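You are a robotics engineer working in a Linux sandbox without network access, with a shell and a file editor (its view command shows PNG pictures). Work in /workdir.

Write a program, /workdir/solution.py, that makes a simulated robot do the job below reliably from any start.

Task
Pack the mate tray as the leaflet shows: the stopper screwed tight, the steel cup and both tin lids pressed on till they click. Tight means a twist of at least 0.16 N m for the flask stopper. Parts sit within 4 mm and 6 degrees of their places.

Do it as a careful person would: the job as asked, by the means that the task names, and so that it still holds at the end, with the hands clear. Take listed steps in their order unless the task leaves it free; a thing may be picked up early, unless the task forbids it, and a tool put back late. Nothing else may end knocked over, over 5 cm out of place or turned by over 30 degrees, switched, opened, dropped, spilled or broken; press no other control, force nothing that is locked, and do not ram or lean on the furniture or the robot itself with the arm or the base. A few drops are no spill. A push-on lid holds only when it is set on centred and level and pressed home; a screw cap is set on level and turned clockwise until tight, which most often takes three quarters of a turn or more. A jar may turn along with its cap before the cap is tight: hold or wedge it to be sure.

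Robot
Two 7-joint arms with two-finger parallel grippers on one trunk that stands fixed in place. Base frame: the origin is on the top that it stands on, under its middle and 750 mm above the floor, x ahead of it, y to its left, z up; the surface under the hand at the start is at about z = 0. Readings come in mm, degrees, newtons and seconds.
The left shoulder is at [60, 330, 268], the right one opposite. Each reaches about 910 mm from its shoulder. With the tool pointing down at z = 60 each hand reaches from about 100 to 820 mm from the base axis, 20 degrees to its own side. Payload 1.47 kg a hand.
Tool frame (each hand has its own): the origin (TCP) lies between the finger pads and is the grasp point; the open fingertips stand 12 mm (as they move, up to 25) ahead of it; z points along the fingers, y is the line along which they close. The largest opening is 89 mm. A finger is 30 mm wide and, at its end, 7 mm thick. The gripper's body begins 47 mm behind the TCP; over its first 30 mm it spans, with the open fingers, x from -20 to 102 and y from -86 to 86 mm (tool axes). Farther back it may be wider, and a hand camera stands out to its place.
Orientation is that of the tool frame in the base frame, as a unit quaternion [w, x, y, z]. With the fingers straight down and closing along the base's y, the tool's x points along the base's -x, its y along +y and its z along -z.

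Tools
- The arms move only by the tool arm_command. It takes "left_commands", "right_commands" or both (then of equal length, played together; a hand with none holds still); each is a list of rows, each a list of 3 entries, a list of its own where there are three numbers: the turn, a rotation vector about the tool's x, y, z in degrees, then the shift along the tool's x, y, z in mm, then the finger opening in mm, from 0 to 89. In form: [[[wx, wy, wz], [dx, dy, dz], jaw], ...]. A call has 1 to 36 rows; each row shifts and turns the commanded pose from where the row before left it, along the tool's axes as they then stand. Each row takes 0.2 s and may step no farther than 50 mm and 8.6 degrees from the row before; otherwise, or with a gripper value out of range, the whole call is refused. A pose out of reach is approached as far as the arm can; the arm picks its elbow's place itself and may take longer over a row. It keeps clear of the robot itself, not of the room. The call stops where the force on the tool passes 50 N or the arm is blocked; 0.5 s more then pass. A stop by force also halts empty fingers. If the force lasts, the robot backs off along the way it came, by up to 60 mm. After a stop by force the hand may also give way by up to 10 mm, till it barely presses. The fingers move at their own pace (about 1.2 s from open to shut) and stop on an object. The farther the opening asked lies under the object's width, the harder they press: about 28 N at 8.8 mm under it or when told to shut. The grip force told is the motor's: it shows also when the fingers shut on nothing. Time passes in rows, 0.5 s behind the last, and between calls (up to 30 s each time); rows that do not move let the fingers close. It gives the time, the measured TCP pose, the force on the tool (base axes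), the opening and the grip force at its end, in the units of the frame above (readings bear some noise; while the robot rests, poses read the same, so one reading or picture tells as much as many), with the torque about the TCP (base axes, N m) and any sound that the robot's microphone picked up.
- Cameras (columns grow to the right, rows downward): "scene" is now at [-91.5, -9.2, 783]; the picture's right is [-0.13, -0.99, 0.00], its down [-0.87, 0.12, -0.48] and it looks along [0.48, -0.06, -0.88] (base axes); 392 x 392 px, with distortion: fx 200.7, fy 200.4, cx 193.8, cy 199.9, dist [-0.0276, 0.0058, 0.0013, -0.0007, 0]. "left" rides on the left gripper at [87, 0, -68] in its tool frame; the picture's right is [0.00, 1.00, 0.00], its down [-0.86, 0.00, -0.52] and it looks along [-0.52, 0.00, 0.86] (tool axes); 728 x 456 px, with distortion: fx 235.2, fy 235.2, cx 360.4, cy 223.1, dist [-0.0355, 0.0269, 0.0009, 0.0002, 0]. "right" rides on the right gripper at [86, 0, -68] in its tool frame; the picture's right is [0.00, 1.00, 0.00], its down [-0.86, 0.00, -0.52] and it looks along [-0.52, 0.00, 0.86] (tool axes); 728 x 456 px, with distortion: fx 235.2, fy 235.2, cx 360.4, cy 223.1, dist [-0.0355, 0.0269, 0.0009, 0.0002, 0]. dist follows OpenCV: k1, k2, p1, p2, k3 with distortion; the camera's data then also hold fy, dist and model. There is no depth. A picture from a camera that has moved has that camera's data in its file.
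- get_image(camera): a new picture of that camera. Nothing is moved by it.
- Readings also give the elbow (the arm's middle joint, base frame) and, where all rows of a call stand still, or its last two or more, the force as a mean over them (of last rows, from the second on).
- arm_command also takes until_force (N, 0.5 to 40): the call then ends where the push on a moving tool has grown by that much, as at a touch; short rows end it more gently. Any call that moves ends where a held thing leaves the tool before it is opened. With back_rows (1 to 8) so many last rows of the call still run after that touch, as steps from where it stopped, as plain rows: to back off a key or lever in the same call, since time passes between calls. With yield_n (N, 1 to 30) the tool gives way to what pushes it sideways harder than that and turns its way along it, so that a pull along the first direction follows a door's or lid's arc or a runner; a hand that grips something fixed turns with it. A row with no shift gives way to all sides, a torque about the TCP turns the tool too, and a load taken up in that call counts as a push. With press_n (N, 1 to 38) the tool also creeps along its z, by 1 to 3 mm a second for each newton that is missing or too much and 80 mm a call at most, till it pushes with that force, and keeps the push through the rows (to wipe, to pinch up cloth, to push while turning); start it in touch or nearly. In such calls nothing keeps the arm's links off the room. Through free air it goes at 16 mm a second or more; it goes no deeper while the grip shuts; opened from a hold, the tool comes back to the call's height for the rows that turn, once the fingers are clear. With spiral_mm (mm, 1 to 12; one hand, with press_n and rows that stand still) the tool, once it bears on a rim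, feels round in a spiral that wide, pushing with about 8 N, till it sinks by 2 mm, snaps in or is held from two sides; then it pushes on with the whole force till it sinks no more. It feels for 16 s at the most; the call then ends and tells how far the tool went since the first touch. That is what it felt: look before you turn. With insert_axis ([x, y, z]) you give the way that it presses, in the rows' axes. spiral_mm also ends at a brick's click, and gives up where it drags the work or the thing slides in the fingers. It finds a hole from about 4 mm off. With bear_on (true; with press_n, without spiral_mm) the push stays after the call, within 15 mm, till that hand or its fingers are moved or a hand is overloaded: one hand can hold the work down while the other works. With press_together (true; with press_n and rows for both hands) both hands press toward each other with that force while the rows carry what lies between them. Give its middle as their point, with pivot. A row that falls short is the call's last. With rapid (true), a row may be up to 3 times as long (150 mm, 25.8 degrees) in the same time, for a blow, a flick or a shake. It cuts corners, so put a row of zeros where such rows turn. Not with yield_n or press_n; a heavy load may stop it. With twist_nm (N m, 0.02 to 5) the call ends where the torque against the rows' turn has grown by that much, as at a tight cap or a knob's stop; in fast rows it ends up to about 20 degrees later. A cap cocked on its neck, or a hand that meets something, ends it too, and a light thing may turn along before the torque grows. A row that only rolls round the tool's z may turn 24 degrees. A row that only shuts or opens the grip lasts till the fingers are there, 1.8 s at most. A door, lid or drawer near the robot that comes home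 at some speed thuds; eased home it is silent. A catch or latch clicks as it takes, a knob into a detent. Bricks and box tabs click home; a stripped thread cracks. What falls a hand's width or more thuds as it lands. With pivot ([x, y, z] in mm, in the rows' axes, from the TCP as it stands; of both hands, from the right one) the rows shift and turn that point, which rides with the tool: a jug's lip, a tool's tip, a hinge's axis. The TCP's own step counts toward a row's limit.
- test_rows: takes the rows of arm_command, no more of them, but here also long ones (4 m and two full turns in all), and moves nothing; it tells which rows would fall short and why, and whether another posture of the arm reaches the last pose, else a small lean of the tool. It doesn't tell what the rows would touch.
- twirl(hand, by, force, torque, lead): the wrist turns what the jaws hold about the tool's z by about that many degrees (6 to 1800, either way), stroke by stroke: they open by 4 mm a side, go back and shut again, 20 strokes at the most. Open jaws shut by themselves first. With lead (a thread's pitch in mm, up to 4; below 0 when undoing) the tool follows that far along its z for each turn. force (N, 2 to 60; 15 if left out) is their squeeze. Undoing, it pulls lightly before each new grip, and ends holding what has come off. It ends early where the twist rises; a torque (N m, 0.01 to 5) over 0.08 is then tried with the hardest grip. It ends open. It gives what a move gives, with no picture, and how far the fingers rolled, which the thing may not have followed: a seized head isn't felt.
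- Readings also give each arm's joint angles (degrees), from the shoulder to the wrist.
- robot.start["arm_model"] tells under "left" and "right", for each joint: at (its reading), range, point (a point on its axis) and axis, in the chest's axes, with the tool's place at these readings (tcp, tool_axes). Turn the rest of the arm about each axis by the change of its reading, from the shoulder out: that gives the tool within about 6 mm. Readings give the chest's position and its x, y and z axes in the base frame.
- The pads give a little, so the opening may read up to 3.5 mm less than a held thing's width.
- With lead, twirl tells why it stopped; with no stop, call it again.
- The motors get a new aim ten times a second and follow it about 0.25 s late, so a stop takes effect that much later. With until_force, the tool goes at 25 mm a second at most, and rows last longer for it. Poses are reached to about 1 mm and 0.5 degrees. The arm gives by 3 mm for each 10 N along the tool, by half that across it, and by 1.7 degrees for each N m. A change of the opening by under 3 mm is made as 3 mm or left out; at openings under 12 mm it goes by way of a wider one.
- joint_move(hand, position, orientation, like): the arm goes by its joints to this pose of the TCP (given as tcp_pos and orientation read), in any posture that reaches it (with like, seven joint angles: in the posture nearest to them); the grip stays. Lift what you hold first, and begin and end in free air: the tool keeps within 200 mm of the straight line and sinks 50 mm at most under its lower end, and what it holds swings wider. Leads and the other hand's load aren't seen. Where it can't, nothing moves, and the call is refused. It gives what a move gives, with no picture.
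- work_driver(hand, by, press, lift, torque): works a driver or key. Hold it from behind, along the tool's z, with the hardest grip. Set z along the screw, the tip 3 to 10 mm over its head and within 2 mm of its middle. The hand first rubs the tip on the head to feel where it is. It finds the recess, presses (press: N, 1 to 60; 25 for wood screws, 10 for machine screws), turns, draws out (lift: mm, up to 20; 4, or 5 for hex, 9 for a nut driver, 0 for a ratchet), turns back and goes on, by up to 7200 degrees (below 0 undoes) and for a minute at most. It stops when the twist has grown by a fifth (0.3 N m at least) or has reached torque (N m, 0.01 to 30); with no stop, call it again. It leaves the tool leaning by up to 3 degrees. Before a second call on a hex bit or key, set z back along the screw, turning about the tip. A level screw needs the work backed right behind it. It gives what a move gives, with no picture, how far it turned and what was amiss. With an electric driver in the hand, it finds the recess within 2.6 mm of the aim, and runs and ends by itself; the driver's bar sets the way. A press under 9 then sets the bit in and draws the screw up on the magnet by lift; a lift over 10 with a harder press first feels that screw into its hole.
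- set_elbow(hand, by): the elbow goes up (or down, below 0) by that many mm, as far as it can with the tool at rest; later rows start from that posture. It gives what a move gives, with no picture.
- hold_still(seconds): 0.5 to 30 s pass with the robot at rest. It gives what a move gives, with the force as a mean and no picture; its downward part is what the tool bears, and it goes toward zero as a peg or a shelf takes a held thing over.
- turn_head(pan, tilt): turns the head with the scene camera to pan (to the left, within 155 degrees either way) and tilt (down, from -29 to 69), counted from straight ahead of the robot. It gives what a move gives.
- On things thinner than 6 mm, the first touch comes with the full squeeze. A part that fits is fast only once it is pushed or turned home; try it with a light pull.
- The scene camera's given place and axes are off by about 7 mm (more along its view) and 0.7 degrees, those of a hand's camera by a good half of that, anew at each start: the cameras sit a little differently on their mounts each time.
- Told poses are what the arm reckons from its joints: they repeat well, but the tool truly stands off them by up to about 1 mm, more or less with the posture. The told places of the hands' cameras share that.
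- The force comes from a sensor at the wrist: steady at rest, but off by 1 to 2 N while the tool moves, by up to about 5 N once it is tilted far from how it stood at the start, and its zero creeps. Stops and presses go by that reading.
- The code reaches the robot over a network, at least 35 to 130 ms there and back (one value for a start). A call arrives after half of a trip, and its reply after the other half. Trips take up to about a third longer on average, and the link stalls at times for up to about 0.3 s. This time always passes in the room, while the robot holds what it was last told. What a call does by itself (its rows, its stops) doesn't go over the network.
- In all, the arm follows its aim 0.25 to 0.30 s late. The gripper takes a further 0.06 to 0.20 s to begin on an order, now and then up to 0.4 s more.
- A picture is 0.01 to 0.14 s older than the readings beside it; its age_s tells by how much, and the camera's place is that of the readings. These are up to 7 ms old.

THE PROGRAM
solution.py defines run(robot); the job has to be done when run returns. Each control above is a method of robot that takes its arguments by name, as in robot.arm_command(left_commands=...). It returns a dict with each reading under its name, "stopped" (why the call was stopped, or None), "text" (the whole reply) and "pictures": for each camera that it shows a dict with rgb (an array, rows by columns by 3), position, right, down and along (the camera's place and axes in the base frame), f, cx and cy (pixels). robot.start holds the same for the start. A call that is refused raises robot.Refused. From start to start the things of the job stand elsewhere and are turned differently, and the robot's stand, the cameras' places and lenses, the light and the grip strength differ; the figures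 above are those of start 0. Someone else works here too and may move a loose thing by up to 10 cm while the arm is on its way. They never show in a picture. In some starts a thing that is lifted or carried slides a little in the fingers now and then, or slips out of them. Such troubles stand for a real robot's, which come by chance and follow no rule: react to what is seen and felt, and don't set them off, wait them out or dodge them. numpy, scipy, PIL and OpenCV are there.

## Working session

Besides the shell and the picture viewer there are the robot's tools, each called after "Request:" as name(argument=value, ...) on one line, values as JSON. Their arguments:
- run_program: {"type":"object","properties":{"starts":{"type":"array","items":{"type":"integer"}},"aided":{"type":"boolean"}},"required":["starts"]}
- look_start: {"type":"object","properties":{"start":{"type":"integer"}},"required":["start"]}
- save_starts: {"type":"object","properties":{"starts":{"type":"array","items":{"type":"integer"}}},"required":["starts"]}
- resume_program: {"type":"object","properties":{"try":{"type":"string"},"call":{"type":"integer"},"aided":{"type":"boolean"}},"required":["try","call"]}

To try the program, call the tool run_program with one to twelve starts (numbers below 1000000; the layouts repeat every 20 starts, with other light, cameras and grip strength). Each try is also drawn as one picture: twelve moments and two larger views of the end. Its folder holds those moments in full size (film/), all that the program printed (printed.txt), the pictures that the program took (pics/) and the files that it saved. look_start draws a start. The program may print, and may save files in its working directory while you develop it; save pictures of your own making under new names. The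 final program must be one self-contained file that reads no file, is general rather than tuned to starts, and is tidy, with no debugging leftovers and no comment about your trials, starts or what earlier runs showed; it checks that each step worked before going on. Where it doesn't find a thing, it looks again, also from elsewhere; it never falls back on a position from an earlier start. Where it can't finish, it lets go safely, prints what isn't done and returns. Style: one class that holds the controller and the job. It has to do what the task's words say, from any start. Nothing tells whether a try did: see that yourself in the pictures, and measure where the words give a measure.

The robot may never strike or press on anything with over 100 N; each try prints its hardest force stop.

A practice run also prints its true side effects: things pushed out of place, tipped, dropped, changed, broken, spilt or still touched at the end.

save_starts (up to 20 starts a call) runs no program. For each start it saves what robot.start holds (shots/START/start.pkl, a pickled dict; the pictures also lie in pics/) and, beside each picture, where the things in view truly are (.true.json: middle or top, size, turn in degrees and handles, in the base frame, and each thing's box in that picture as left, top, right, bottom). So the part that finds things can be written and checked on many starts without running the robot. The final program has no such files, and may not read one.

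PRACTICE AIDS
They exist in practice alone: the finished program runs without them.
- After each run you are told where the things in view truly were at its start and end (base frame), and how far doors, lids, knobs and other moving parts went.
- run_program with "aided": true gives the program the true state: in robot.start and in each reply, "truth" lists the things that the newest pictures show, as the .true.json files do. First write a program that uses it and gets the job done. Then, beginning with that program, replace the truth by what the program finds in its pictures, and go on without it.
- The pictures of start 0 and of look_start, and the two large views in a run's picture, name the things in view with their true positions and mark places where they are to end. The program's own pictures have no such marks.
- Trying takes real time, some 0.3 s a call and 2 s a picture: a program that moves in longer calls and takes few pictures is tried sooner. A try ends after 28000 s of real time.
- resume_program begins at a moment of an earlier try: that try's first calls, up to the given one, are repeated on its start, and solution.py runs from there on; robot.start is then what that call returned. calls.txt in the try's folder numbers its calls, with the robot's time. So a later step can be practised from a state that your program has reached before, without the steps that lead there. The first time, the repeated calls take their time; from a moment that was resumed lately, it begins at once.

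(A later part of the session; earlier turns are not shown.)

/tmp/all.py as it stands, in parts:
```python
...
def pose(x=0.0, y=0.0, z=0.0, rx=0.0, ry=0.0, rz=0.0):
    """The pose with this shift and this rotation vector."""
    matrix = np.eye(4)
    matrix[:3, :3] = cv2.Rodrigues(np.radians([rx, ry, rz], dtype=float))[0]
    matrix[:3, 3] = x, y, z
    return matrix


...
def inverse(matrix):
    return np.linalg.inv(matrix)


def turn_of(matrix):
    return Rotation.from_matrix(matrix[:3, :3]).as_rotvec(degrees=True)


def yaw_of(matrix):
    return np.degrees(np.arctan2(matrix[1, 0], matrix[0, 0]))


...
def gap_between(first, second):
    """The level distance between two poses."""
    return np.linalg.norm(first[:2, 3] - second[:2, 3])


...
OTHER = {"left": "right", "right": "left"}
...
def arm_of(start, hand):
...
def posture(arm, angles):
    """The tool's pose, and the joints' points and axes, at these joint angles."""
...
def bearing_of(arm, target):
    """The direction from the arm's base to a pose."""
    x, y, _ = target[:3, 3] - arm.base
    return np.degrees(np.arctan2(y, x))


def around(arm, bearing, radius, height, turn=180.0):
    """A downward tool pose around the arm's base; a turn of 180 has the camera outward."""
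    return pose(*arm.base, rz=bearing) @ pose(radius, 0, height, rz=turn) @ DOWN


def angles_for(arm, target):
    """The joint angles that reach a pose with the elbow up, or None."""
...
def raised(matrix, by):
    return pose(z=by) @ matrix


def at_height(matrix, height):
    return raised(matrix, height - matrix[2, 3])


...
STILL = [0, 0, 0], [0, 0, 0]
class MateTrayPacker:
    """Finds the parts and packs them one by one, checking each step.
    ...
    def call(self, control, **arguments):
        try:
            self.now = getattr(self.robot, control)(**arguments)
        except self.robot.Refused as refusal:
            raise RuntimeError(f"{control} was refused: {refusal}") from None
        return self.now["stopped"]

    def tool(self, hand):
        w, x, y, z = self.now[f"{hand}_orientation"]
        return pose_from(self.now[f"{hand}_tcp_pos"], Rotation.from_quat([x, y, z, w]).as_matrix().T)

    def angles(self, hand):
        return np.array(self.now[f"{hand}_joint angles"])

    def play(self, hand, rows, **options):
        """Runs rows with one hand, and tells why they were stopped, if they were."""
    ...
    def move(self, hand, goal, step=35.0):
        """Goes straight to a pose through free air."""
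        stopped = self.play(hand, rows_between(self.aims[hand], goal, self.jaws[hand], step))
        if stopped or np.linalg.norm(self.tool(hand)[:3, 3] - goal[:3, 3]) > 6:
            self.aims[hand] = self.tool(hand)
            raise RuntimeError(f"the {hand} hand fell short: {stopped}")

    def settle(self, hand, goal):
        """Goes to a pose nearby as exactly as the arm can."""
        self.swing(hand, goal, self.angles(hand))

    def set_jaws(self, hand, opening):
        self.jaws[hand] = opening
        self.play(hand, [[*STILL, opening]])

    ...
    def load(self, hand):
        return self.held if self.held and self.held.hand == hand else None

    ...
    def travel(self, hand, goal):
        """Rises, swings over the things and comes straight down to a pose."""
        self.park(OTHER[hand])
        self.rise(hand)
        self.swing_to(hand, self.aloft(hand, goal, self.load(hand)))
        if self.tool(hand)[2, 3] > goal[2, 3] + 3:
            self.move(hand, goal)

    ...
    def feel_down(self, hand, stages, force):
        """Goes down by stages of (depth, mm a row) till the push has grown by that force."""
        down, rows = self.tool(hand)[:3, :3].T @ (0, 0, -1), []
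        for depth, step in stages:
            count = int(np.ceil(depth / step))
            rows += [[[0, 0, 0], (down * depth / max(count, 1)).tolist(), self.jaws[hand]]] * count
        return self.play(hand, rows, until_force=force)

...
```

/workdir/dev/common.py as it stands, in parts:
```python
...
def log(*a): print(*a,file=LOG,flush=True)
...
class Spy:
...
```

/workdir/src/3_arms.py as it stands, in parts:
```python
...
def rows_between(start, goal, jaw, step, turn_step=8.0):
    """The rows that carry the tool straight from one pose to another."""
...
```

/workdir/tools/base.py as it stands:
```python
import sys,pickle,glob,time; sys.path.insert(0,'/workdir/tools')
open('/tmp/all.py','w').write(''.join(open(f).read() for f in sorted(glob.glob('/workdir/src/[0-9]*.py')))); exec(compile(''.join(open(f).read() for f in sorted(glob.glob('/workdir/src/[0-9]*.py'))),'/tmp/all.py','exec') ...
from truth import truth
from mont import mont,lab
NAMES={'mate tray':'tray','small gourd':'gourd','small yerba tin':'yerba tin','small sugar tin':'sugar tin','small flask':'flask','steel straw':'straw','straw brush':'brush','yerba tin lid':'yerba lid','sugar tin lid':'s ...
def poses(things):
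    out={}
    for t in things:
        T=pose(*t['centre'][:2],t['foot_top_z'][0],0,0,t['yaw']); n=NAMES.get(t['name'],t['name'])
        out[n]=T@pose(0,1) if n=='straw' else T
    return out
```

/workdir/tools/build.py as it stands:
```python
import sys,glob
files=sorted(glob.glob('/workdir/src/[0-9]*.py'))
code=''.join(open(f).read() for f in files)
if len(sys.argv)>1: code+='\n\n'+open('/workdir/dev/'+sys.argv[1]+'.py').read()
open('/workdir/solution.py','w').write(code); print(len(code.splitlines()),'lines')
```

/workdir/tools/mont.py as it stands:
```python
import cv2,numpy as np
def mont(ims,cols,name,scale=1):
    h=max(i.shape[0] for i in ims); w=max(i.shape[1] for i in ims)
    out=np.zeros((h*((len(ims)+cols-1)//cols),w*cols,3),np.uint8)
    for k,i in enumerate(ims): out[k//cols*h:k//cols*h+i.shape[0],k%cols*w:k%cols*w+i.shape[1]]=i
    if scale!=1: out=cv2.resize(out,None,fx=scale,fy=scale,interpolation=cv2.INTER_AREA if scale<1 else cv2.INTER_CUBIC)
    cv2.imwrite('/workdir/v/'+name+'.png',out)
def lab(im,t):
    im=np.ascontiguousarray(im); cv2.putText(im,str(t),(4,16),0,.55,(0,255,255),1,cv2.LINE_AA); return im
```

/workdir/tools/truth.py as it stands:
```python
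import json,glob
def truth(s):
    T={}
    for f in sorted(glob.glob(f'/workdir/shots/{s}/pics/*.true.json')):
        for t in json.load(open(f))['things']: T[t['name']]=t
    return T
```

```bash
cd /workdir; cut -c1-900 runs/015_start0/log.txt | sed "s/{'stops so far': '1, the hardest at 55 N'}//"
```

```text
     flask 71.0 [257.0, -18.0, 84.0] stopper 41.0 [155.0, 183.0] tray -94.0 [221.0, -63.0, 22.0] tool yaw -4.8 [0.01, -0.08, 0.01]
{'name': 'flask stopper', 'centre': [257.0, -19.0, 169.0], 'size': [38.0, 38.0, 28.0], 'yaw': 41.0, 'tilt': 0, 'foot_top_z': [155.0, 183.0]}
   #2 457.3 arm_c l 5 {'press_n': 25, 'twist_nm': 0.25} [260.2, -22.4, 192.8] F [-3.3, 4.2, 24.7] Tz 0.05 o 38.0   
     flask 70.0 [258.0, -20.0, 85.0] stopper 11.0 [154.0, 184.0] tray -94.0 [221.0, -63.0, 22.0] tool yaw -34.6 [0.23, 0.08, 0.05]
time_s: 457.3
left_tcp_pos: [260.2, -22.4, 192.8]
left_orientation: [0.002, 0.955, -0.297, 0.007]
left_ft_force: [-3.3, 4.2, 24.7]
left_ft_torque: [0.23, 0.08, 0.05]
left_opening: 38.0
left_gripper_force: 27.7
left_joint angles: [59.0, -10.3, 1.5, 134.3, -0.1, 55.4, 25.9]
left_elbow: [58.0, 329.9, 565.9]
right_tcp_pos: [-191.8, -691.1, 335.5]
right_orientation: [0.0, -0.463, 0.886, 0.001]
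right_ft_force: [-0.4, -0.2, -0.1]
right_ft_torque: [0.05, -0.05, 0.02]
right_opening: 24.3
right_gripper_force: 0.1
right_joint angles: [-119.9, -7.6, -4.6, 107.6, -0.7, 80.0, 0.5]
right_elbow: [50.0, -339.3, 565.1]
left joints allow a turn about the tool's z of: [200.0, -150.0]
chest position: [-0.2, -0.0, 268.0]
chest axes: [[1.0, 0.0, 0.0002], [0.0, 1.0, 0.0], [-0.0002, 0.0, 1.0]]
head pan, tilt: [-7.6, 61.3]
stops so far: 1, the hardest at 55 N
   #4 459.0 arm_c l 5 {'press_n': 25, 'twist_nm': 0.25} [259.6, -22.7, 192.1] F [-3.7, 2.4, 24.4] Tz 0.06 o 38.0   
     flask 70.0 [258.0, -20.0, 85.0] stopper -19.0 [154.0, 183.0] tray -94.0 [221.0, -63.0, 22.0] tool yaw -64.5 [0.02, 0.24, 0.06]
   #6 460.6 arm_c l 5 {'press_n': 25, 'twist_nm': 0.25} [259.2, -22.4, 191.5] F [-4.9, 4.5, 25.6] Tz 0.06 o 38.0   
     flask 70.0 [258.0, -20.0, 84.0] stopper -49.0 [154.0, 183.0] tray -94.0 [221.0, -63.0, 22.0] tool yaw -94.6 [0.05, 0.39, 0.06]
   #8 462.3 arm_c l 5 {'press_n': 25, 'twist_nm': 0.25} [259.0, -22.3, 191.0] F [-4.9, 4.4, 25.2] Tz 0.05 o 38.0   
     flask 70.0 [258.0, -20.0, 84.0] stopper -79.0 [154.0, 183.0] tray -95.0 [221.0, -63.0, 22.0] tool yaw -124.7 [0.27, 0.32, 0.05]
   #10 464.1 arm_c l 1  [258.7, -22.1, 191.2] F [-0.1, -0.2, -0.3] Tz 0.01 o 49.8   
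   #11 466.7 joint l   [258.9, -22.1, 190.9] F [-0.5, -0.1, -0.1] Tz 0.02 o 49.8   [-16, -31, 69, 132, 32, 64, 30]
   #12 468.3 arm_c l 1  [259.0, -21.9, 191.0] F [-0.7, 0.3, 0.4] Tz 0.01 o 37.6   
     flask 70.0 [257.0, -20.0, 85.0] stopper -79.0 [154.0, 183.0] tray -95.0 [221.0, -63.0, 22.0] tool yaw -4.7 [0.02, -0.09, 0.01]
   #14 469.9 arm_c l 5 {'press_n': 25, 'twist_nm': 0.25} [261.5, -24.6, 190.6] F [-2.5, 3.9, 24.1] Tz 0.05 o 37.6   
     flask 69.0 [258.0, -21.0, 85.0] stopper -110.0 [153.0, 183.0] tray -95.0 [221.0, -63.0, 22.0] tool yaw -34.5 [0.2, 0.05, 0.05]
   #16 471.7 arm_c l 5 {'press_n': 25, 'twist_nm': 0.25} [261.3, -25.2, 189.9] F [-3.1, 3.2, 23.4] Tz 0.0 o 37.6   
     flask 70.0 [258.0, -21.0, 85.0] stopper -140.0 [153.0, 182.0] tray -95.0 [221.0, -63.0, 22.0] tool yaw -64.5 [0.04, 0.25, 0.0]
   #18 473.3 arm_c l 5 {'press_n': 25, 'twist_nm': 0.25} [260.0, -25.6, 189.1] F [-4.8, 2.7, 23.1] Tz 0.06 o 37.6   
     flask 70.0 [258.0, -21.0, 85.0] stopper -171.0 [153.0, 182.0] tray -95.0 [221.0, -64.0, 22.0] tool yaw -94.8 [0.04, 0.18, 0.06]
   #20 475.0 arm_c l 5 {'press_n': 25, 'twist_nm': 0.25} [259.9, -25.6, 188.4] F [-5.5, 4.8, 24.2] Tz 0.07 o 37.6   
     flask 70.0 [259.0, -22.0, 85.0] stopper 159.0 [153.0, 182.0] tray -95.0 [221.0, -64.0, 22.0] tool yaw -124.5 [0.19, 0.25, 0.07]
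   #22 477.2 arm_c l 1  [259.6, -25.3, 188.6] F [-0.6, 0.2, -0.2] Tz 0.01 o 50.5   
   #23 joint_move REFUSED it found no way there; nothing moved
```

```bash
cd /workdir; cat > dev/screw2.py <<'E'
exec(open('/workdir/dev/common.py').read())
def run(robot):
    robot.start.setdefault('arm_model',pickle.load(open('/workdir/shots/0/start.pkl','rb'))['arm_model'])
    d=MateTrayPacker(Spy(robot)); vars(d).update(pickle.loads(pickle.load(open('/workdir/runs/014_start0/states.pkl','rb'))['in stopper']))
    h='left'; D=[]
    def tr():
        d.robot.get_image(camera=h); t=d.robot.truth
        log('     flask',t['small flask']['yaw'],t['small flask']['centre'],t['small flask']['tilt'],'stopper',t['flask stopper']['yaw'],t['flask stopper']['foot_top_z'],'tray',t['mate tray']['yaw'],t['mate tray']['centre'],'tool yaw',round(yaw_of(d.tool(h)),1))
    def go(v,rz=0,z=2,**k):
        R=d.aims[h][:3,:3].T
        d.play(h,[[[0,0,rz],(R@v).tolist(),d.jaws[h]]]+[[*STILL,d.jaws[h]]]*z,**k)
        D.append((d.aims[h],d.tool(h),d.now[h+'_ft_force'],d.now[h+'_ft_torque'],d.angles(h)))
        log('      give',np.round(d.tool(h)[:3,3]-d.aims[h][:3,3],1),np.round(turn_of(d.tool(h)@inverse(d.aims[h])),2),d.now[h+'_ft_torque'])
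    d.settle(h,raised(d.tool(h),2)); go(np.zeros(3))
    ax=np.array([-.49*.55,.87*.55,-1])
    go(np.array([0,0,-2.]))
    for i in range(4): go(2*ax)
    tr()
    for i in range(4): go(-2*ax)
    d.call('twirl',hand=h,by=540,force=15,lead=3); d.aims[h]=d.tool(h); tr(); log(d.now['text'])
    d.settle(h,d.tool(h)); d.set_jaws(h,0); go(np.zeros(3))
    for i in range(2): go(3.5*ax)
    for k in range(34):
        go(np.array([0,0,-.05]),6,0)
        if k%4==0 or d.now[h+'_ft_torque'][2]>.1: tr()
        if d.now[h+'_ft_torque'][2]>.7 or d.angles(h)[6]<-160: break
    go(-7*ax)
    d.set_jaws(h,50); d.settle(h,raised(d.tool(h),60)); tr()
    pickle.dump(D,open('give.pkl','wb'))
E
python3 tools/build.py screw2
```

```text
1029 lines
```

Request:
resume_program(try="runs/014_start0", call=248, aided=true)

```text
start 0: the program ran to its end; ended at 514 s after 31 calls; force stops 0; side effects: none; picture: runs/016_start0/film.png
truly, at the start (base frame, mm): mate tray middle [220.0, -62.0, 22.0], turned -94.0 degrees; pale divider middle [168.0, 141.0, 29.0], turned -84.0 degrees; blue divider middle [207.0, 145.0, 29.0], turned -84.0 degrees; small gourd middle [236.0, 299.0, 38.0], turned 117.0 degrees; small yerba tin middle [472.0, -152.0, 44.0], turned 26.0 degrees; small sugar tin middle [408.0, -495.0, 44.0], turned -64.0 degrees; small flask middle [417.0, 255.0, 76.0], turned 68.0 degrees; steel straw middle [360.0, -200.0, 86.0], turned -95.0 degrees; straw brush middle [356.0, -253.0, 70.0], turned -95.0 degrees; yerba tin lid middle [467.0, -324.0, 14.0], turned -89.0 degrees; sugar tin lid middle [247.0, -249.0, 14.0], turned -30.0 degrees; flask stopper middle [388.0, 130.0, 14.0], turned 39.0 degrees; steel cup middle [443.0, 5.0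, 18.0], turned -22.0 degrees; drilled block middle [358.0, -227.0, 20.0], turned -95.0 degrees; leaflet middle [639.0, -50.0, 133.0], turned -90.0 degrees; divider stand middle [188.0, 143.0, 9.0], turned -84.0 degrees
truly, at the end (base frame, mm): mate tray middle [221.0, -63.0, 22.0], turned -94.0 degrees; pale divider middle [223.0, -47.0, 31.0], turned -94.0 degrees; blue divider middle [223.0, -47.0, 31.0], turned -5.0 degrees; small gourd middle [191.0, -14.0, 46.0], turned -80.0 degrees; small yerba tin middle [253.0, -80.0, 52.0], turned 25.0 degrees; small sugar tin middle [187.0, -77.0, 52.0], turned -32.0 degrees; small flask middle [257.0, -17.0, 84.0], turned 19.0 degrees; steel straw middle [360.0, -200.0, 86.0], turned -95.0 degrees; straw brush middle [356.0, -253.0, 70.0], turned -95.0 degrees; yerba tin lid middle [253.0, -80.0, 100.0], turned -94.0 degrees; sugar tin lid middle [187.0, -77.0, 100.0], turned -33.0 degrees; flask stopper middle [257.0, -17.0, 164.0], turned -175.0 degrees; steel cup middle [443.0, 5.0, 18.0], turned -22.0 degrees; divider stand middle [188.0, 143.0, 9.0], turned -84.0 degrees; drilled block middle [358.0, -227.0, 20.0], turned -95.0 degrees; leaflet middle [639.0, -50.0, 133.0], turned -90.0 degrees
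```

```bash
cd /workdir; cut -c1-200 runs/016_start0/log.txt | sed "s/{'stops so far': '1, the hardest at 55 N'}//; s/arm_c l//" | grep -v -E "^(left|right|chest|head|stops|time)"
```

```text
   #1 456.5 joint l   [258.0, -18.0, 193.7] F [-0.1, 0.2, -2.6] Tz 0.01 o 38.0   [57, -11, 3, 134, 0, 56, 55]
   #2 457.6  3  [258.1, -18.1, 193.9] F [-0.1, 0.2, -2.5] Tz 0.01 o 38.0   
      give [-0.3  0.3 -1. ] [0.   0.11 0.  ] [-0.01, -0.03, 0.01]
   #3 458.8  3  [258.3, -18.4, 192.8] F [-0.3, 0.1, -0.5] Tz 0.01 o 38.0   
      give [-0.1  0.  -0.1] [0.   0.11 0.  ] [0.04, -0.02, 0.01]
   #4 460.0  3  [258.5, -18.2, 192.7] F [-1.1, 0.3, 2.9] Tz 0.01 o 38.0   
      give [ 0.6 -0.8  1.8] [-0.11  0.12  0.  ] [0.04, 0.02, 0.01]
   #5 461.2  3  [258.1, -18.2, 192.7] F [-0.6, 1.0, 6.0] Tz 0.01 o 38.0   
      give [ 0.8 -1.7  3.8] [-0.23  0.01 -0.  ] [0.06, 0.04, 0.01]
   #6 462.4  3  [258.2, -18.0, 192.7] F [-1.1, 0.5, 9.2] Tz 0.01 o 38.0   
      give [ 1.4 -2.5  5.8] [-0.23 -0.1  -0.  ] [0.12, 0.05, 0.01]
   #7 463.5  3  [257.9, -17.7, 192.7] F [-0.2, -0.4, 11.6] Tz 0.01 o 38.0   
      give [ 1.7 -3.1  7.8] [-0.46 -0.1  -0.  ] [0.14, 0.05, 0.01]
     flask 71.0 [257.0, -18.0, 84.0] 0 stopper 41.0 [155.0, 183.0] tray -94.0 [221.0, -63.0, 22.0] tool yaw -4.8
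   #9 464.8  3  [258.1, -18.0, 192.7] F [-1.1, -0.4, 8.8] Tz 0.02 o 38.0   
      give [ 1.3 -2.5  5.8] [-0.35 -0.1  -0.  ] [0.15, 0.01, 0.02]
   #10 466.0  3  [258.0, -18.2, 192.7] F [-0.5, 0.4, 5.9] Tz 0.0 o 38.0   
      give [ 0.7 -1.7  3.8] [-0.23 -0.1  -0.  ] [0.08, -0.03, 0.0]
   #11 467.2  3  [258.3, -18.1, 192.7] F [-0.9, 0.0, 2.8] Tz 0.0 o 38.0   
      give [ 0.4 -0.7  1.8] [-0.23  0.01 -0.  ] [0.01, -0.03, 0.0]
   #12 468.3  3  [258.3, -18.2, 192.7] F [-0.4, -0.3, 0.0] Tz 0.0 o 38.0   
      give [-0.1  0.2 -0.2] [-0.11  0.   -0.  ] [-0.04, -0.08, 0.0]
   #13 499.2 twirl l  {'by': 540, 'force': 15, 'lead': 3} [257.4, -16.7, 188.4] F [-0.5, 0.1, -0.7] Tz 0.01 o 55.5  {'fingers rolled': 540.0, 'strokes': 4} 
     flask 20.0 [257.0, -17.0, 84.0] 0 stopper -139.0 [151.0, 179.0] tray -94.0 [221.0, -63.0, 22.0] tool yaw 175.3
fingers rolled: 540.0
strokes: 4
   #15 500.1 joint l   [257.4, -16.7, 188.4] F [-0.6, 0.2, -0.6] Tz 0.01 o 55.5   [57, -11, 3, 135, 1, 56, -125]
   #16 502.0  1  [257.5, -16.7, 188.4] F [-0.5, 0.3, -0.4] Tz 0.01 o 38.0   
   #17 503.2  3  [257.5, -16.7, 188.4] F [-0.6, 0.4, -0.3] Tz 0.01 o 38.0   
      give [0.1 0.  0. ] [-0.11  0.    0.  ] [-0.02, -0.09, 0.01]
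   #18 504.4  3  [257.4, -16.6, 188.4] F [-0.6, 1.1, 6.1] Tz 0.0 o 38.0   
      give [ 0.9 -1.6  3.5] [-0.23 -0.11  0.  ] [0.07, -0.02, 0.0]
   #19 505.6  3  [257.3, -16.0, 188.5] F [0.3, -0.7, 10.0] Tz 0.01 o 38.0   
      give [ 1.8 -2.6  7.1] [-0.47 -0.21  0.  ] [0.09, 0.05, 0.01]
   #20 506.4  1  [257.2, -16.0, 188.4] F [0.4, -1.4, 9.9] Tz 0.03 o 38.0   
      give [ 1.7 -2.6  7.1] [-0.37 -0.43  0.15] [0.0, 0.09, 0.03]
     flask 20.0 [257.0, -17.0, 84.0] 0 stopper -145.0 [151.0, 179.0] tray -94.0 [221.0, -63.0, 22.0] tool yaw 169.4
   #22 507.3  1  [257.4, -16.2, 188.3] F [0.3, -0.5, 10.6] Tz 0.04 o 38.0   
      give [ 1.9 -2.8  7. ] [-0.34 -0.19  0.02] [0.11, -0.08, 0.04]
   #23 508.1  1  [257.3, -16.2, 188.3] F [0.6, 0.4, 9.9] Tz 0.05 o 38.0   
      give [ 1.8 -2.8  7.1] [-0.35 -0.29 -0.14] [-0.04, -0.08, 0.05]
   #24 509.0  1  [257.0, -16.0, 188.3] F [0.8, -0.9, 9.5] Tz 0.01 o 38.0   
      give [ 1.5 -2.6  7.1] [-0.38 -0.39 -0.12] [0.02, -0.01, 0.01]
   #25 509.8  1  [257.3, -16.1, 188.2] F [0.4, -0.9, 9.6] Tz 0.03 o 38.0   
      give [ 1.8 -2.7  7.1] [-0.35 -0.27  0.4 ] [0.01, -0.02, 0.03]
     flask 19.0 [257.0, -17.0, 84.0] 0 stopper -169.0 [150.0, 178.0] tray -94.0 [221.0, -63.0, 22.0] tool yaw 145.7
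   #27 510.6  1  [257.1, -16.1, 188.1] F [0.5, -1.4, 9.4] Tz 0.04 o 38.0   
      give [ 1.6 -2.7  7. ] [-0.28 -0.41  0.21] [0.02, 0.08, 0.04]
   #28 511.8  3  [257.4, -16.6, 188.2] F [-0.1, -0.1, -0.4] Tz 0.01 o 38.0   
      give [0.  0.1 0.1] [-0.09 -0.23  0.21] [-0.17, -0.05, 0.01]
   #29 513.0  1  [257.5, -16.6, 188.1] F [-0.2, 0.3, -0.4] Tz 0.0 o 49.8   
   #30 514.0 joint l   [257.6, -16.6, 248.2] F [-0.4, 0.1, -0.6] Tz 0.01 o 49.8   [59, -14, 1, 128, 1, 66, -161]
     flask 19.0 [257.0, -17.0, 84.0] 0 stopper -175.0 [150.0, 178.0] tray -94.0 [221.0, -63.0, 22.0] tool yaw 139.5
```

```bash
cd /workdir; cat > dev/give.py <<'E'
exec(open('/workdir/dev/common.py').read())
def run(robot):
    d=MateTrayPacker(Spy(robot)); h='right'; D=[]; arm=d.arms[h]
    for k in OTHER: d.move(k,at_height(d.tool(k),335))
    def go(v,z=2,**k):
        R=d.aims[h][:3,:3].T
        d.play(h,[[[0,0,0],(R@v).tolist(),d.jaws[h]]]+[[*STILL,d.jaws[h]]]*z,**k)
        D.append((d.aims[h],d.tool(h),d.now[h+'_ft_force'],d.now[h+'_ft_torque'],d.angles(h)))
        log('      give',np.round(B.T@(d.tool(h)[:3,3]-d.aims[h][:3,3]),1),np.round(B.T@turn_of(d.tool(h)@inverse(d.aims[h])),2),'F',np.round(B.T@d.now[h+'_ft_force'],1),d.now[h+'_ft_torque'])
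    d.set_jaws(h,0)
    for b,r in ((-20,230),(-50,320),(-50,420),(-38,530),(-28,640)):
        B=pose(rz=b)[:3,:3]; log('== r',r)
        d.travel(h,around(arm,b,r,45)); d.feel_down(h,[(30,1.5)],3); d.settle(h,raised(d.tool(h),3)); go(np.zeros(3)); go(np.array([0,0,-3.]))
        for i in range(3): go(B@(-2.5,0,-4))
        for v in ((2,0,0),(-4,0,0),(2,0,0),(0,2,0),(0,-4,0),(0,2,0)): go(B@v)
        go(B@(7.5,0,12)); go(np.array([0,0,20.]))
    pickle.dump(D,open('give.pkl','wb'))
E
python3 tools/build.py give
```

```text
1017 lines
```

Request:
run_program(starts=[0])

```text
start 0: the program ran to its end; ended at 143 s after 95 calls; force stops 0; side effects: none; picture: runs/017_start0/film.png
truly, at the start (base frame, mm): mate tray middle [220.0, -62.0, 22.0], turned -94.0 degrees; pale divider middle [168.0, 141.0, 29.0], turned -84.0 degrees; blue divider middle [207.0, 145.0, 29.0], turned -84.0 degrees; small gourd middle [236.0, 299.0, 38.0], turned 117.0 degrees; small yerba tin middle [472.0, -152.0, 44.0], turned 26.0 degrees; small sugar tin middle [408.0, -495.0, 44.0], turned -64.0 degrees; small flask middle [417.0, 255.0, 76.0], turned 68.0 degrees; steel straw middle [360.0, -200.0, 86.0], turned -95.0 degrees; straw brush middle [356.0, -253.0, 70.0], turned -95.0 degrees; yerba tin lid middle [467.0, -324.0, 14.0], turned -89.0 degrees; sugar tin lid middle [247.0, -249.0, 14.0], turned -30.0 degrees; flask stopper middle [388.0, 130.0, 14.0], turned 39.0 degrees; steel cup middle [443.0, 5.0, 18.0], turned -22.0 degrees; drilled block middle [358.0, -227.0, 20.0], turned -95.0 degrees; leaflet middle [639.0, -50.0, 133.0], turned -90.0 degrees; divider stand middle [188.0, 143.0, 9.0], turned -84.0 degrees
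truly, at the end (base frame, mm): mate tray middle [220.0, -62.0, 22.0], turned -94.0 degrees; pale divider middle [168.0, 141.0, 29.0], turned -84.0 degrees; blue divider middle [207.0, 145.0, 29.0], turned -84.0 degrees; small gourd middle [236.0, 299.0, 38.0], turned 117.0 degrees; small yerba tin middle [472.0, -152.0, 44.0], turned 26.0 degrees; small sugar tin middle [408.0, -495.0, 44.0], turned -64.0 degrees; small flask middle [417.0, 255.0, 76.0], turned 68.0 degrees; steel straw middle [360.0, -200.0, 86.0], turned -95.0 degrees; straw brush middle [356.0, -253.0, 70.0], turned -95.0 degrees; yerba tin lid middle [467.0, -324.0, 14.0], turned -89.0 degrees; sugar tin lid middle [247.0, -249.0, 14.0], turned -30.0 degrees; flask stopper middle [388.0, 130.0, 14.0], turned 39.0 degrees; steel cup middle [443.0, 5.0, 18.0], turned -22.0 degrees
```

```bash
cd /workdir; grep -E "give|==" runs/017_start0/log.txt | cut -c1-110 | awk 'NR<=28 || NR>56'
```

```text
== r 230
      give [ 0.   0.  -0.1] [ 0.02 -0.11  0.  ] F [ 0.  -0.1  0.1] [0.02, 0.0, 0.0]
      give [0.1 0.1 0. ] [-0.  0.  0.] F [0.3 0.1 0.4] [0.02, 0.02, 0.0]
      give [2.6 0.1 4. ] [-0.11 -0.02 -0.13] F [-0.4 -2.3 10.4] [0.02, 0.19, 0.0]
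      give [5.  0.1 8. ] [-0.05 -0.36 -0.  ] F [ 0.2  0.2 20.1] [0.15, 0.29, -0.01]
      give [ 7.4  0.2 12. ] [-0.19 -0.27 -0.02] F [-0.6 -2.  30.4] [0.15, 0.43, 0.0]
      give [ 5.6  0.1 11.9] [ 0.02 -0.11  0.11] F [-4.7  0.4 33. ] [0.18, 0.46, -0.01]
      give [ 9.3  0.2 12. ] [-0.01 -0.58  0.11] F [ 2.2 -0.2 28.8] [0.13, 0.33, 0.01]
      give [ 7.4  0.2 12. ] [-0.07 -0.25  0.11] F [-0.2 -1.6 30.1] [0.13, 0.47, 0.0]
      give [ 7.5 -1.8 12. ] [-0.3  -0.28 -0.  ] F [-0.2 -5.5 30.3] [0.04, 0.47, 0.03]
      give [ 7.5  2.1 12. ] [ 0.19 -0.43  0.11] F [ 0.3  6.5 30.1] [0.3, 0.35, -0.04]
      give [ 7.4  0.2 12. ] [-0.19 -0.27  0.11] F [-0.4 -1.4 30.6] [0.14, 0.46, 0.02]
      give [0.1 0.1 0. ] [-0.  0.  0.] F [ 0.1 -0.1  0.2] [0.01, -0.01, 0.0]
      give [ 0.  -0.1  0.2] [ 0.02 -0.11  0.  ] F [ 0.1 -0.2  0. ] [0.04, 0.0, -0.01]
== r 320
      give [-0.1 -0.  -0.2] [ 0.06  0.15 -0.  ] F [-0.1 -0.   0. ] [0.0, -0.02, 0.0]
      give [-0.1 -0.1  0.5] [ 0.06  0.15 -0.  ] F [ 0.2 -0.1 -0.1] [0.04, 0.02, 0.01]
      give [ 2.4 -0.1  4. ] [ 0.15 -0.06  0.  ] F [-0.1  1.7  8.3] [0.14, 0.06, -0.03]
      give [ 4.8 -0.1  8. ] [ 0.1  -0.21  0.  ] F [ 0.8  1.3 16.7] [0.24, 0.15, -0.01]
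      give [ 7.3 -0.1 12. ] [ 0.04 -0.36  0.  ] F [ 0.3 -0.7 25.3] [0.28, 0.26, 0.02]
      give [ 5.7 -0.1 12. ] [ 0.15 -0.06  0.  ] F [-3.7  1.4 27.5] [0.32, 0.24, -0.03]
      give [ 9.5  0.  12.2] [ 0.04 -0.62  0.  ] F [ 3.5  0.8 23.4] [0.23, 0.14, -0.01]
      give [ 7.6 -0.1 12.1] [ 0.09 -0.46  0.  ] F [ 1.7  1.1 24.3] [0.25, 0.19, -0.02]
      give [ 7.6 -2.  12.1] [-0.21 -0.35 -0.1 ] F [ 0.2 -4.2 25.3] [0.22, 0.31, 0.08]
      give [ 7.6  1.9 12.1] [ 0.3  -0.37  0.15] F [ 0.6  6.2 25.2] [0.39, 0.12, -0.08]
      give [ 7.6  0.  12.1] [ 0.04 -0.36  0.05] F [ 0.3 -0.5 25.3] [0.28, 0.26, 0.03]
      give [ 0.2 -0.1  0.1] [-0.  0.  0.] F [-0.1 -0.1  0.4] [0.0, -0.03, 0.0]
      give [ 0.4 -0.2  0.2] [ 0.06  0.15 -0.  ] F [-0.1 -0.  -0.3] [0.0, -0.01, 0.01]
== r 640
      give [ 0.3 -0.1  0.8] [ 0. -0. -0.] F [-0.1  0.   0.1] [-0.02, -0.01, 0.01]
      give [ 0.1 -0.2  0.7] [ 0. -0. -0.] F [-0.1  0.   0.1] [-0.01, -0.01, 0.0]
      give [ 2.1 -0.3  4.3] [-0.03 -0.36 -0.03] F [ 1.  -0.2  4.4] [0.0, 0.03, 0.0]
      give [ 4.7 -0.1  8.4] [ 0.06 -0.7  -0.03] F [ 3.2 -0.5  8.3] [0.04, 0.05, 0.02]
      give [ 7.  -0.1 12.5] [ 0.08 -1.28 -0.03] F [ 5.9 -0.5 11.2] [0.03, 0.0, 0.01]
      give [ 5.2 -0.1 12.4] [-0.03 -0.83 -0.03] F [ 1.8 -0.  13.3] [0.07, 0.13, 0.01]
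      give [ 7.6 -0.3 12.4] [ 0.08 -1.28 -0.03] F [ 6.2  0.1 10.6] [-0.02, -0.02, 0.0]
      give [ 5.8 -0.2 12.3] [-0.03 -0.83 -0.03] F [ 1.4  0.1 13.1] [0.05, 0.12, -0.02]
      give [ 5.8 -2.2 12.3] [-0.11 -0.97 -0.14] F [ 2.4 -1.8 12.8] [0.0, 0.1, 0.05]
      give [ 5.9  1.7 12.3] [ 0.22 -0.89 -0.03] F [ 1.6  2.  13.1] [0.09, 0.08, -0.05]
      give [ 5.8 -0.2 12.2] [ 0.06 -0.7  -0.03] F [ 1.2  0.1 13.6] [0.05, 0.12, 0.0]
      give [-0.3  0.2  0.3] [ 0.03 -0.11 -0.03] F [-0.3 -0.1  0.5] [0.0, 0.01, 0.01]
      give [ 0.3 -0.3  0.1] [ 0.03 -0.11 -0.03] F [0.  0.1 0.2] [-0.01, 0.03, 0.01]
```

```bash
cd /workdir; cat > /tmp/g.py <<'E'
exec(open('/workdir/tools/base.py').read())
st=pickle.load(open('shots/0/start.pkl','rb'))
R=[]
for run,h in(('017_start0','right'),('016_start0','left')):
    arm=arm_of(st,h)
    for aim,tool,F,T,q in pickle.load(open(f'runs/{run}/give.pkl','rb')):
        if F[2]<3: continue
        t,P,A=posture(arm,q); J=np.vstack([np.cross(A,t[:3,3]-P).T,A.T]); W=np.r_[F,np.array(T)*1000]
        B=pose(rz=bearing_of(arm,tool))[:3,:3]
        R.append((J,W,tool[:3,3]-aim[:3,3],B,gap_between(pose(*arm.base),tool)))
M=np.vstack([(J[:3]*(J.T@W)) for J,W,d,B,r in R]); y=np.concatenate([r[2] for r in R])
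from scipy.optimize import nnls
c,res=nnls(M*1e-6,y); print(np.round(c,2),res/np.sqrt(len(y)))
e=(M*1e-6@c-y).reshape(-1,3)
for k,(r,x) in enumerate(zip(R,e)):
    if k%3==2: print(round(r[4]),np.round(r[3].T@r[2],1),np.round(r[3].T@r[1][:3],1),np.round(r[3].T@x,1))
arm=arm_of(st,'right')
for z in (125,185):
  for r in (200,300,400,500,600,700):
    q=angles_for(arm,around(arm,0,r,z)); 
    if q is None: continue
    t,P,A=posture(arm,q); J=np.cross(A,t[:3,3]-P).T; print(z,r,np.round(J*c*1e-6@J.T@(0,0,10),1))
E
python3 /tmp/g.py
```

```text
[2.700000e+00 2.150000e+00 0.000000e+00 1.300000e+00 0.000000e+00
 0.000000e+00 3.331018e+04] 1.8652670647066594
230 [ 7.4  0.2 12. ] [-0.6 -2.  30.4] [ 1.2 -0.5 -6.2]
230 [ 7.4  0.2 12. ] [-0.2 -1.6 30.1] [ 1.3 -0.4 -6.1]
230 [ 7.4  0.2 12. ] [-0.4 -1.4 30.6] [ 1.2 -0.4 -6.1]
321 [ 7.3 -0.1 12. ] [ 0.3 -0.7 25.3] [ 1.5 -0.1 -4.2]
321 [ 7.6 -0.1 12.1] [ 1.7  1.1 24.3] [ 1.7  0.5 -4.1]
321 [ 7.6  0.  12.1] [ 0.3 -0.5 25.3] [ 1.1 -0.1 -4.3]
420 [ 7.6  0.2 12. ] [ 2.4  0.6 20. ] [ 1.7  0.2 -1.4]
420 [ 7.6  0.2 12. ] [ 2.5  0.4 19.5] [ 1.6  0.  -1.5]
420 [ 7.6  0.2 12. ] [ 2.2  0.3 19.7] [ 1.5  0.  -1.5]
530 [ 7.1 -0.  12.3] [ 1.8 -0.4 15.8] [ 1.2 -0.1  0.3]
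530 [ 7.1 -0.  12.3] [ 2.4 -0.4 15.3] [ 1.2 -0.2  0.2]
530 [ 7.1 -0.  12.3] [ 0.8  0.6 16.3] [1.  0.6 0.2]
640 [ 7.  -0.1 12.5] [ 5.9 -0.5 11.2] [ 1.1 -0.5  2.8]
639 [ 5.8 -0.2 12.3] [ 1.4  0.1 13.1] [1.7 0.3 2.3]
639 [ 5.8 -0.2 12.2] [ 1.2  0.1 13.6] [1.8 0.3 2.9]
400 [ 3.5 -0.1  7.8] [ 0.2 -0.4 11.6] [-0.6  0.  -1.5]
399 [1.8 0.  3.5] [-1.3  0.   6.1] [-0.5 -0.  -0.5]
399 [3.4 0.2 7. ] [ 0.6  0.  10.6] [-0.5 -0.3 -1.1]
399 [3.3 0.2 7.1] [ 1.  -0.1  9.6] [-0.5 -0.3 -1.5]
125 200 [ 2.5 -0.   3.1]
125 300 [ 3.  -0.   3.8]
125 400 [ 3.3 -0.   5.2]
125 500 [ 3.6 -0.   7.3]
125 600 [ 3.8 -0.   9.9]
125 700 [ 3.6 -0.  12.9]
185 200 [ 1.9 -0.   3.2]
185 300 [ 2.4 -0.   4.1]
185 400 [ 2.7 -0.   5.5]
185 500 [ 2.8 -0.   7.5]
185 600 [ 2.8 -0.  10. ]
```

```bash
cd /workdir; python3 - <<'E'
s=open('/tmp/g.py').read()
s=s.replace("M=np.vstack([(J[:3]*(J.T@W)) for J,W,d,B,r in R])","M=np.vstack([np.c_[(J[:3]*(J.T@W))[:,:4],W[:3]*(1e5,1e5,0),W[:3]*(0,0,1e5)] for J,W,d,B,r in R])")
s=s.replace("print(z,r,np.round(J*c*1e-6@J.T@(0,0,10),1))","print(z,r,np.round(J[:,:4]*c[:4]*1e-6@J[:,:4].T@(0,0,10)+(0,0,c[5]),1))").replace("k%3==2","k%5==2")
exec(s)
E
```

```text
[0.91 1.07 1.03 1.5  1.57 2.52] 0.3583056437758305
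230 [ 7.4  0.2 12. ] [-0.6 -2.  30.4] [ 0.2 -0.7  0.3]
230 [ 7.5  2.1 12. ] [ 0.3  6.5 30.1] [ 0.7 -0.7  0.4]
321 [ 5.7 -0.  12. ] [-3.7  1.4 27.5] [-0.2  0.5 -0.4]
321 [ 7.6  0.  12.1] [ 0.3 -0.5 25.3] [-0.2 -0.1 -0.3]
419 [ 9.5  0.1 12. ] [ 4.4  0.1 18.7] [-0.5 -0.1  0.2]
530 [ 2.4 -0.1  4.2] [0.5 0.4 5.5] [-0.1  0.4 -0. ]
530 [ 7.1 -0.  12.3] [ 2.4 -0.4 15.3] [-0.1 -0.2 -0.4]
640 [ 4.7 -0.1  8.4] [ 3.2 -0.5  8.3] [ 0.1 -0.4  0.5]
639 [ 5.8 -2.2 12.3] [ 2.4 -1.8 12.8] [0.5 0.6 0.3]
400 [ 3.5 -0.1  7.8] [ 0.2 -0.4 11.6] [-0.5 -0.  -0.1]
398 [3.1 0.2 7.1] [ 1.4 -0.3  9.9] [-0.  -0.3 -0.2]
398 [3.2 0.  7. ] [ 1.5 -0.3  9.4] [-0.2 -0.1 -0.4]
125 200 [ 2.5 -0.   5.5]
125 300 [ 2.9 -0.   5.6]
125 400 [ 3.  -0.   6.3]
125 500 [ 3.2 -0.   7.4]
125 600 [ 3.2 -0.   8.8]
125 700 [ 2.7 -0.  10.5]
185 200 [ 1.9 -0.   5.7]
185 300 [ 2.5 -0.   6. ]
185 400 [ 2.6 -0.   6.6]
185 500 [ 2.7 -0.   7.7]
185 600 [ 2.5 -0.   9. ]
```

```bash
cd /workdir; cat >> src/3_arms.py <<'E'


def give_of(arm, angles):
    """How far the tool is pushed from its aim by each newton from below."""
    tool, points, axes = posture(arm, angles)
    levers = np.cross(axes, tool[:3, 3] - points)[:4]
    return levers.T @ (levers[:, 2] * (0.9e-6, 1.1e-6, 1.0e-6, 1.5e-6)) + (0, 0, 0.25)
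E
cat > dev/screw3.py <<'E'
exec(open('/workdir/dev/common.py').read())
def run(robot):
    robot.start.setdefault('arm_model',pickle.load(open('/workdir/shots/0/start.pkl','rb'))['arm_model'])
    d=MateTrayPacker(Spy(robot)); vars(d).update(pickle.loads(pickle.load(open('/workdir/runs/014_start0/states.pkl','rb'))['in stopper']))
    h='left'; D=[]
    def tr():
        d.robot.get_image(camera=h); t=d.robot.truth
        log('     flask',t['small flask']['yaw'],t['small flask']['centre'],t['small flask']['tilt'],'stopper',t['flask stopper']['yaw'],t['flask stopper']['foot_top_z'],'tray',t['mate tray']['yaw'],t['mate tray']['centre'],'tool yaw',round(yaw_of(d.tool(h)),1))
    def go(G,step=5,turn=8,**k): return d.play(h,rows_between(d.aims[h],G,d.jaws[h],step,turn),**k)
    d.settle(h,d.tool(h)); g=give_of(d.arms[h],d.angles(h)); log(g)
    for s in range(7):
        A=d.aims[h]; go(pose(*-25*g)@A); tr()
        st=go(d.aims[h]@pose(0,0,1.4,0,0,170),turn=10,twist_nm=0.1); tr()
        if st: break
        go(pose(*25*g)@d.aims[h]); d.set_jaws(h,48); go(d.aims[h]@pose(rz=-170),turn=24); d.set_jaws(h,0)
    log(d.now['text']); d.call('hold_still',seconds=1); log(d.now['text'])
    for k in range(30):
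        d.play(h,[[[0,0,2],[0,0,0],0]]+[[*STILL,0]]*2)
        if k%3==2: tr()
        if d.now.get('heard'): break
    d.settle(h,d.tool(h))
    d.set_jaws(h,50); d.settle(h,raised(d.tool(h),60)); tr()
E
python3 tools/build.py screw3
```

```text
1029 lines
```

Request:
resume_program(try="runs/014_start0", call=248, aided=true)

```text
start 0: the program ran to its end; ended at 561 s after 82 calls; force stops 0; side effects: none; picture: runs/018_start0/film.png
truly, at the start (base frame, mm): mate tray middle [220.0, -62.0, 22.0], turned -94.0 degrees; pale divider middle [168.0, 141.0, 29.0], turned -84.0 degrees; blue divider middle [207.0, 145.0, 29.0], turned -84.0 degrees; small gourd middle [236.0, 299.0, 38.0], turned 117.0 degrees; small yerba tin middle [472.0, -152.0, 44.0], turned 26.0 degrees; small sugar tin middle [408.0, -495.0, 44.0], turned -64.0 degrees; small flask middle [417.0, 255.0, 76.0], turned 68.0 degrees; steel straw middle [360.0, -200.0, 86.0], turned -95.0 degrees; straw brush middle [356.0, -253.0, 70.0], turned -95.0 degrees; yerba tin lid middle [467.0, -324.0, 14.0], turned -89.0 degrees; sugar tin lid middle [247.0, -249.0, 14.0], turned -30.0 degrees; flask stopper middle [388.0, 130.0, 14.0], turned 39.0 degrees; steel cup middle [443.0, 5.0, 18.0], turned -22.0 degrees; drilled block middle [358.0, -227.0, 20.0], turned -95.0 degrees; leaflet middle [639.0, -50.0, 133.0], turned -90.0 degrees; divider stand middle [188.0, 143.0, 9.0], turned -84.0 degrees
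truly, at the end (base frame, mm): mate tray middle [222.0, -64.0, 22.0], turned -95.0 degrees; pale divider middle [223.0, -48.0, 31.0], turned -95.0 degrees; blue divider middle [223.0, -48.0, 31.0], turned -5.0 degrees; small gourd middle [192.0, -14.0, 46.0], turned -81.0 degrees; small yerba tin middle [254.0, -81.0, 52.0], turned 25.0 degrees; small sugar tin middle [188.0, -78.0, 52.0], turned -32.0 degrees; small flask middle [259.0, -18.0, 84.0], turned 15.0 degrees; steel straw middle [360.0, -200.0, 86.0], turned -95.0 degrees; straw brush middle [356.0, -253.0, 70.0], turned -95.0 degrees; yerba tin lid middle [254.0, -81.0, 100.0], turned -94.0 degrees; sugar tin lid middle [188.0, -78.0, 100.0], turned -33.0 degrees; flask stopper middle [259.0, -18.0, 162.0], turned -78.0 degrees; steel cup middle [443.0, 5.0, 18.0], turned -22.0 degrees; divider stand middle [188.0, 143.0, 9.0], turned -84.0 degrees; drilled block middle [358.0, -227.0, 20.0], turned -95.0 degrees; leaflet middle [639.0, -50.0, 133.0], turned -90.0 degrees
```

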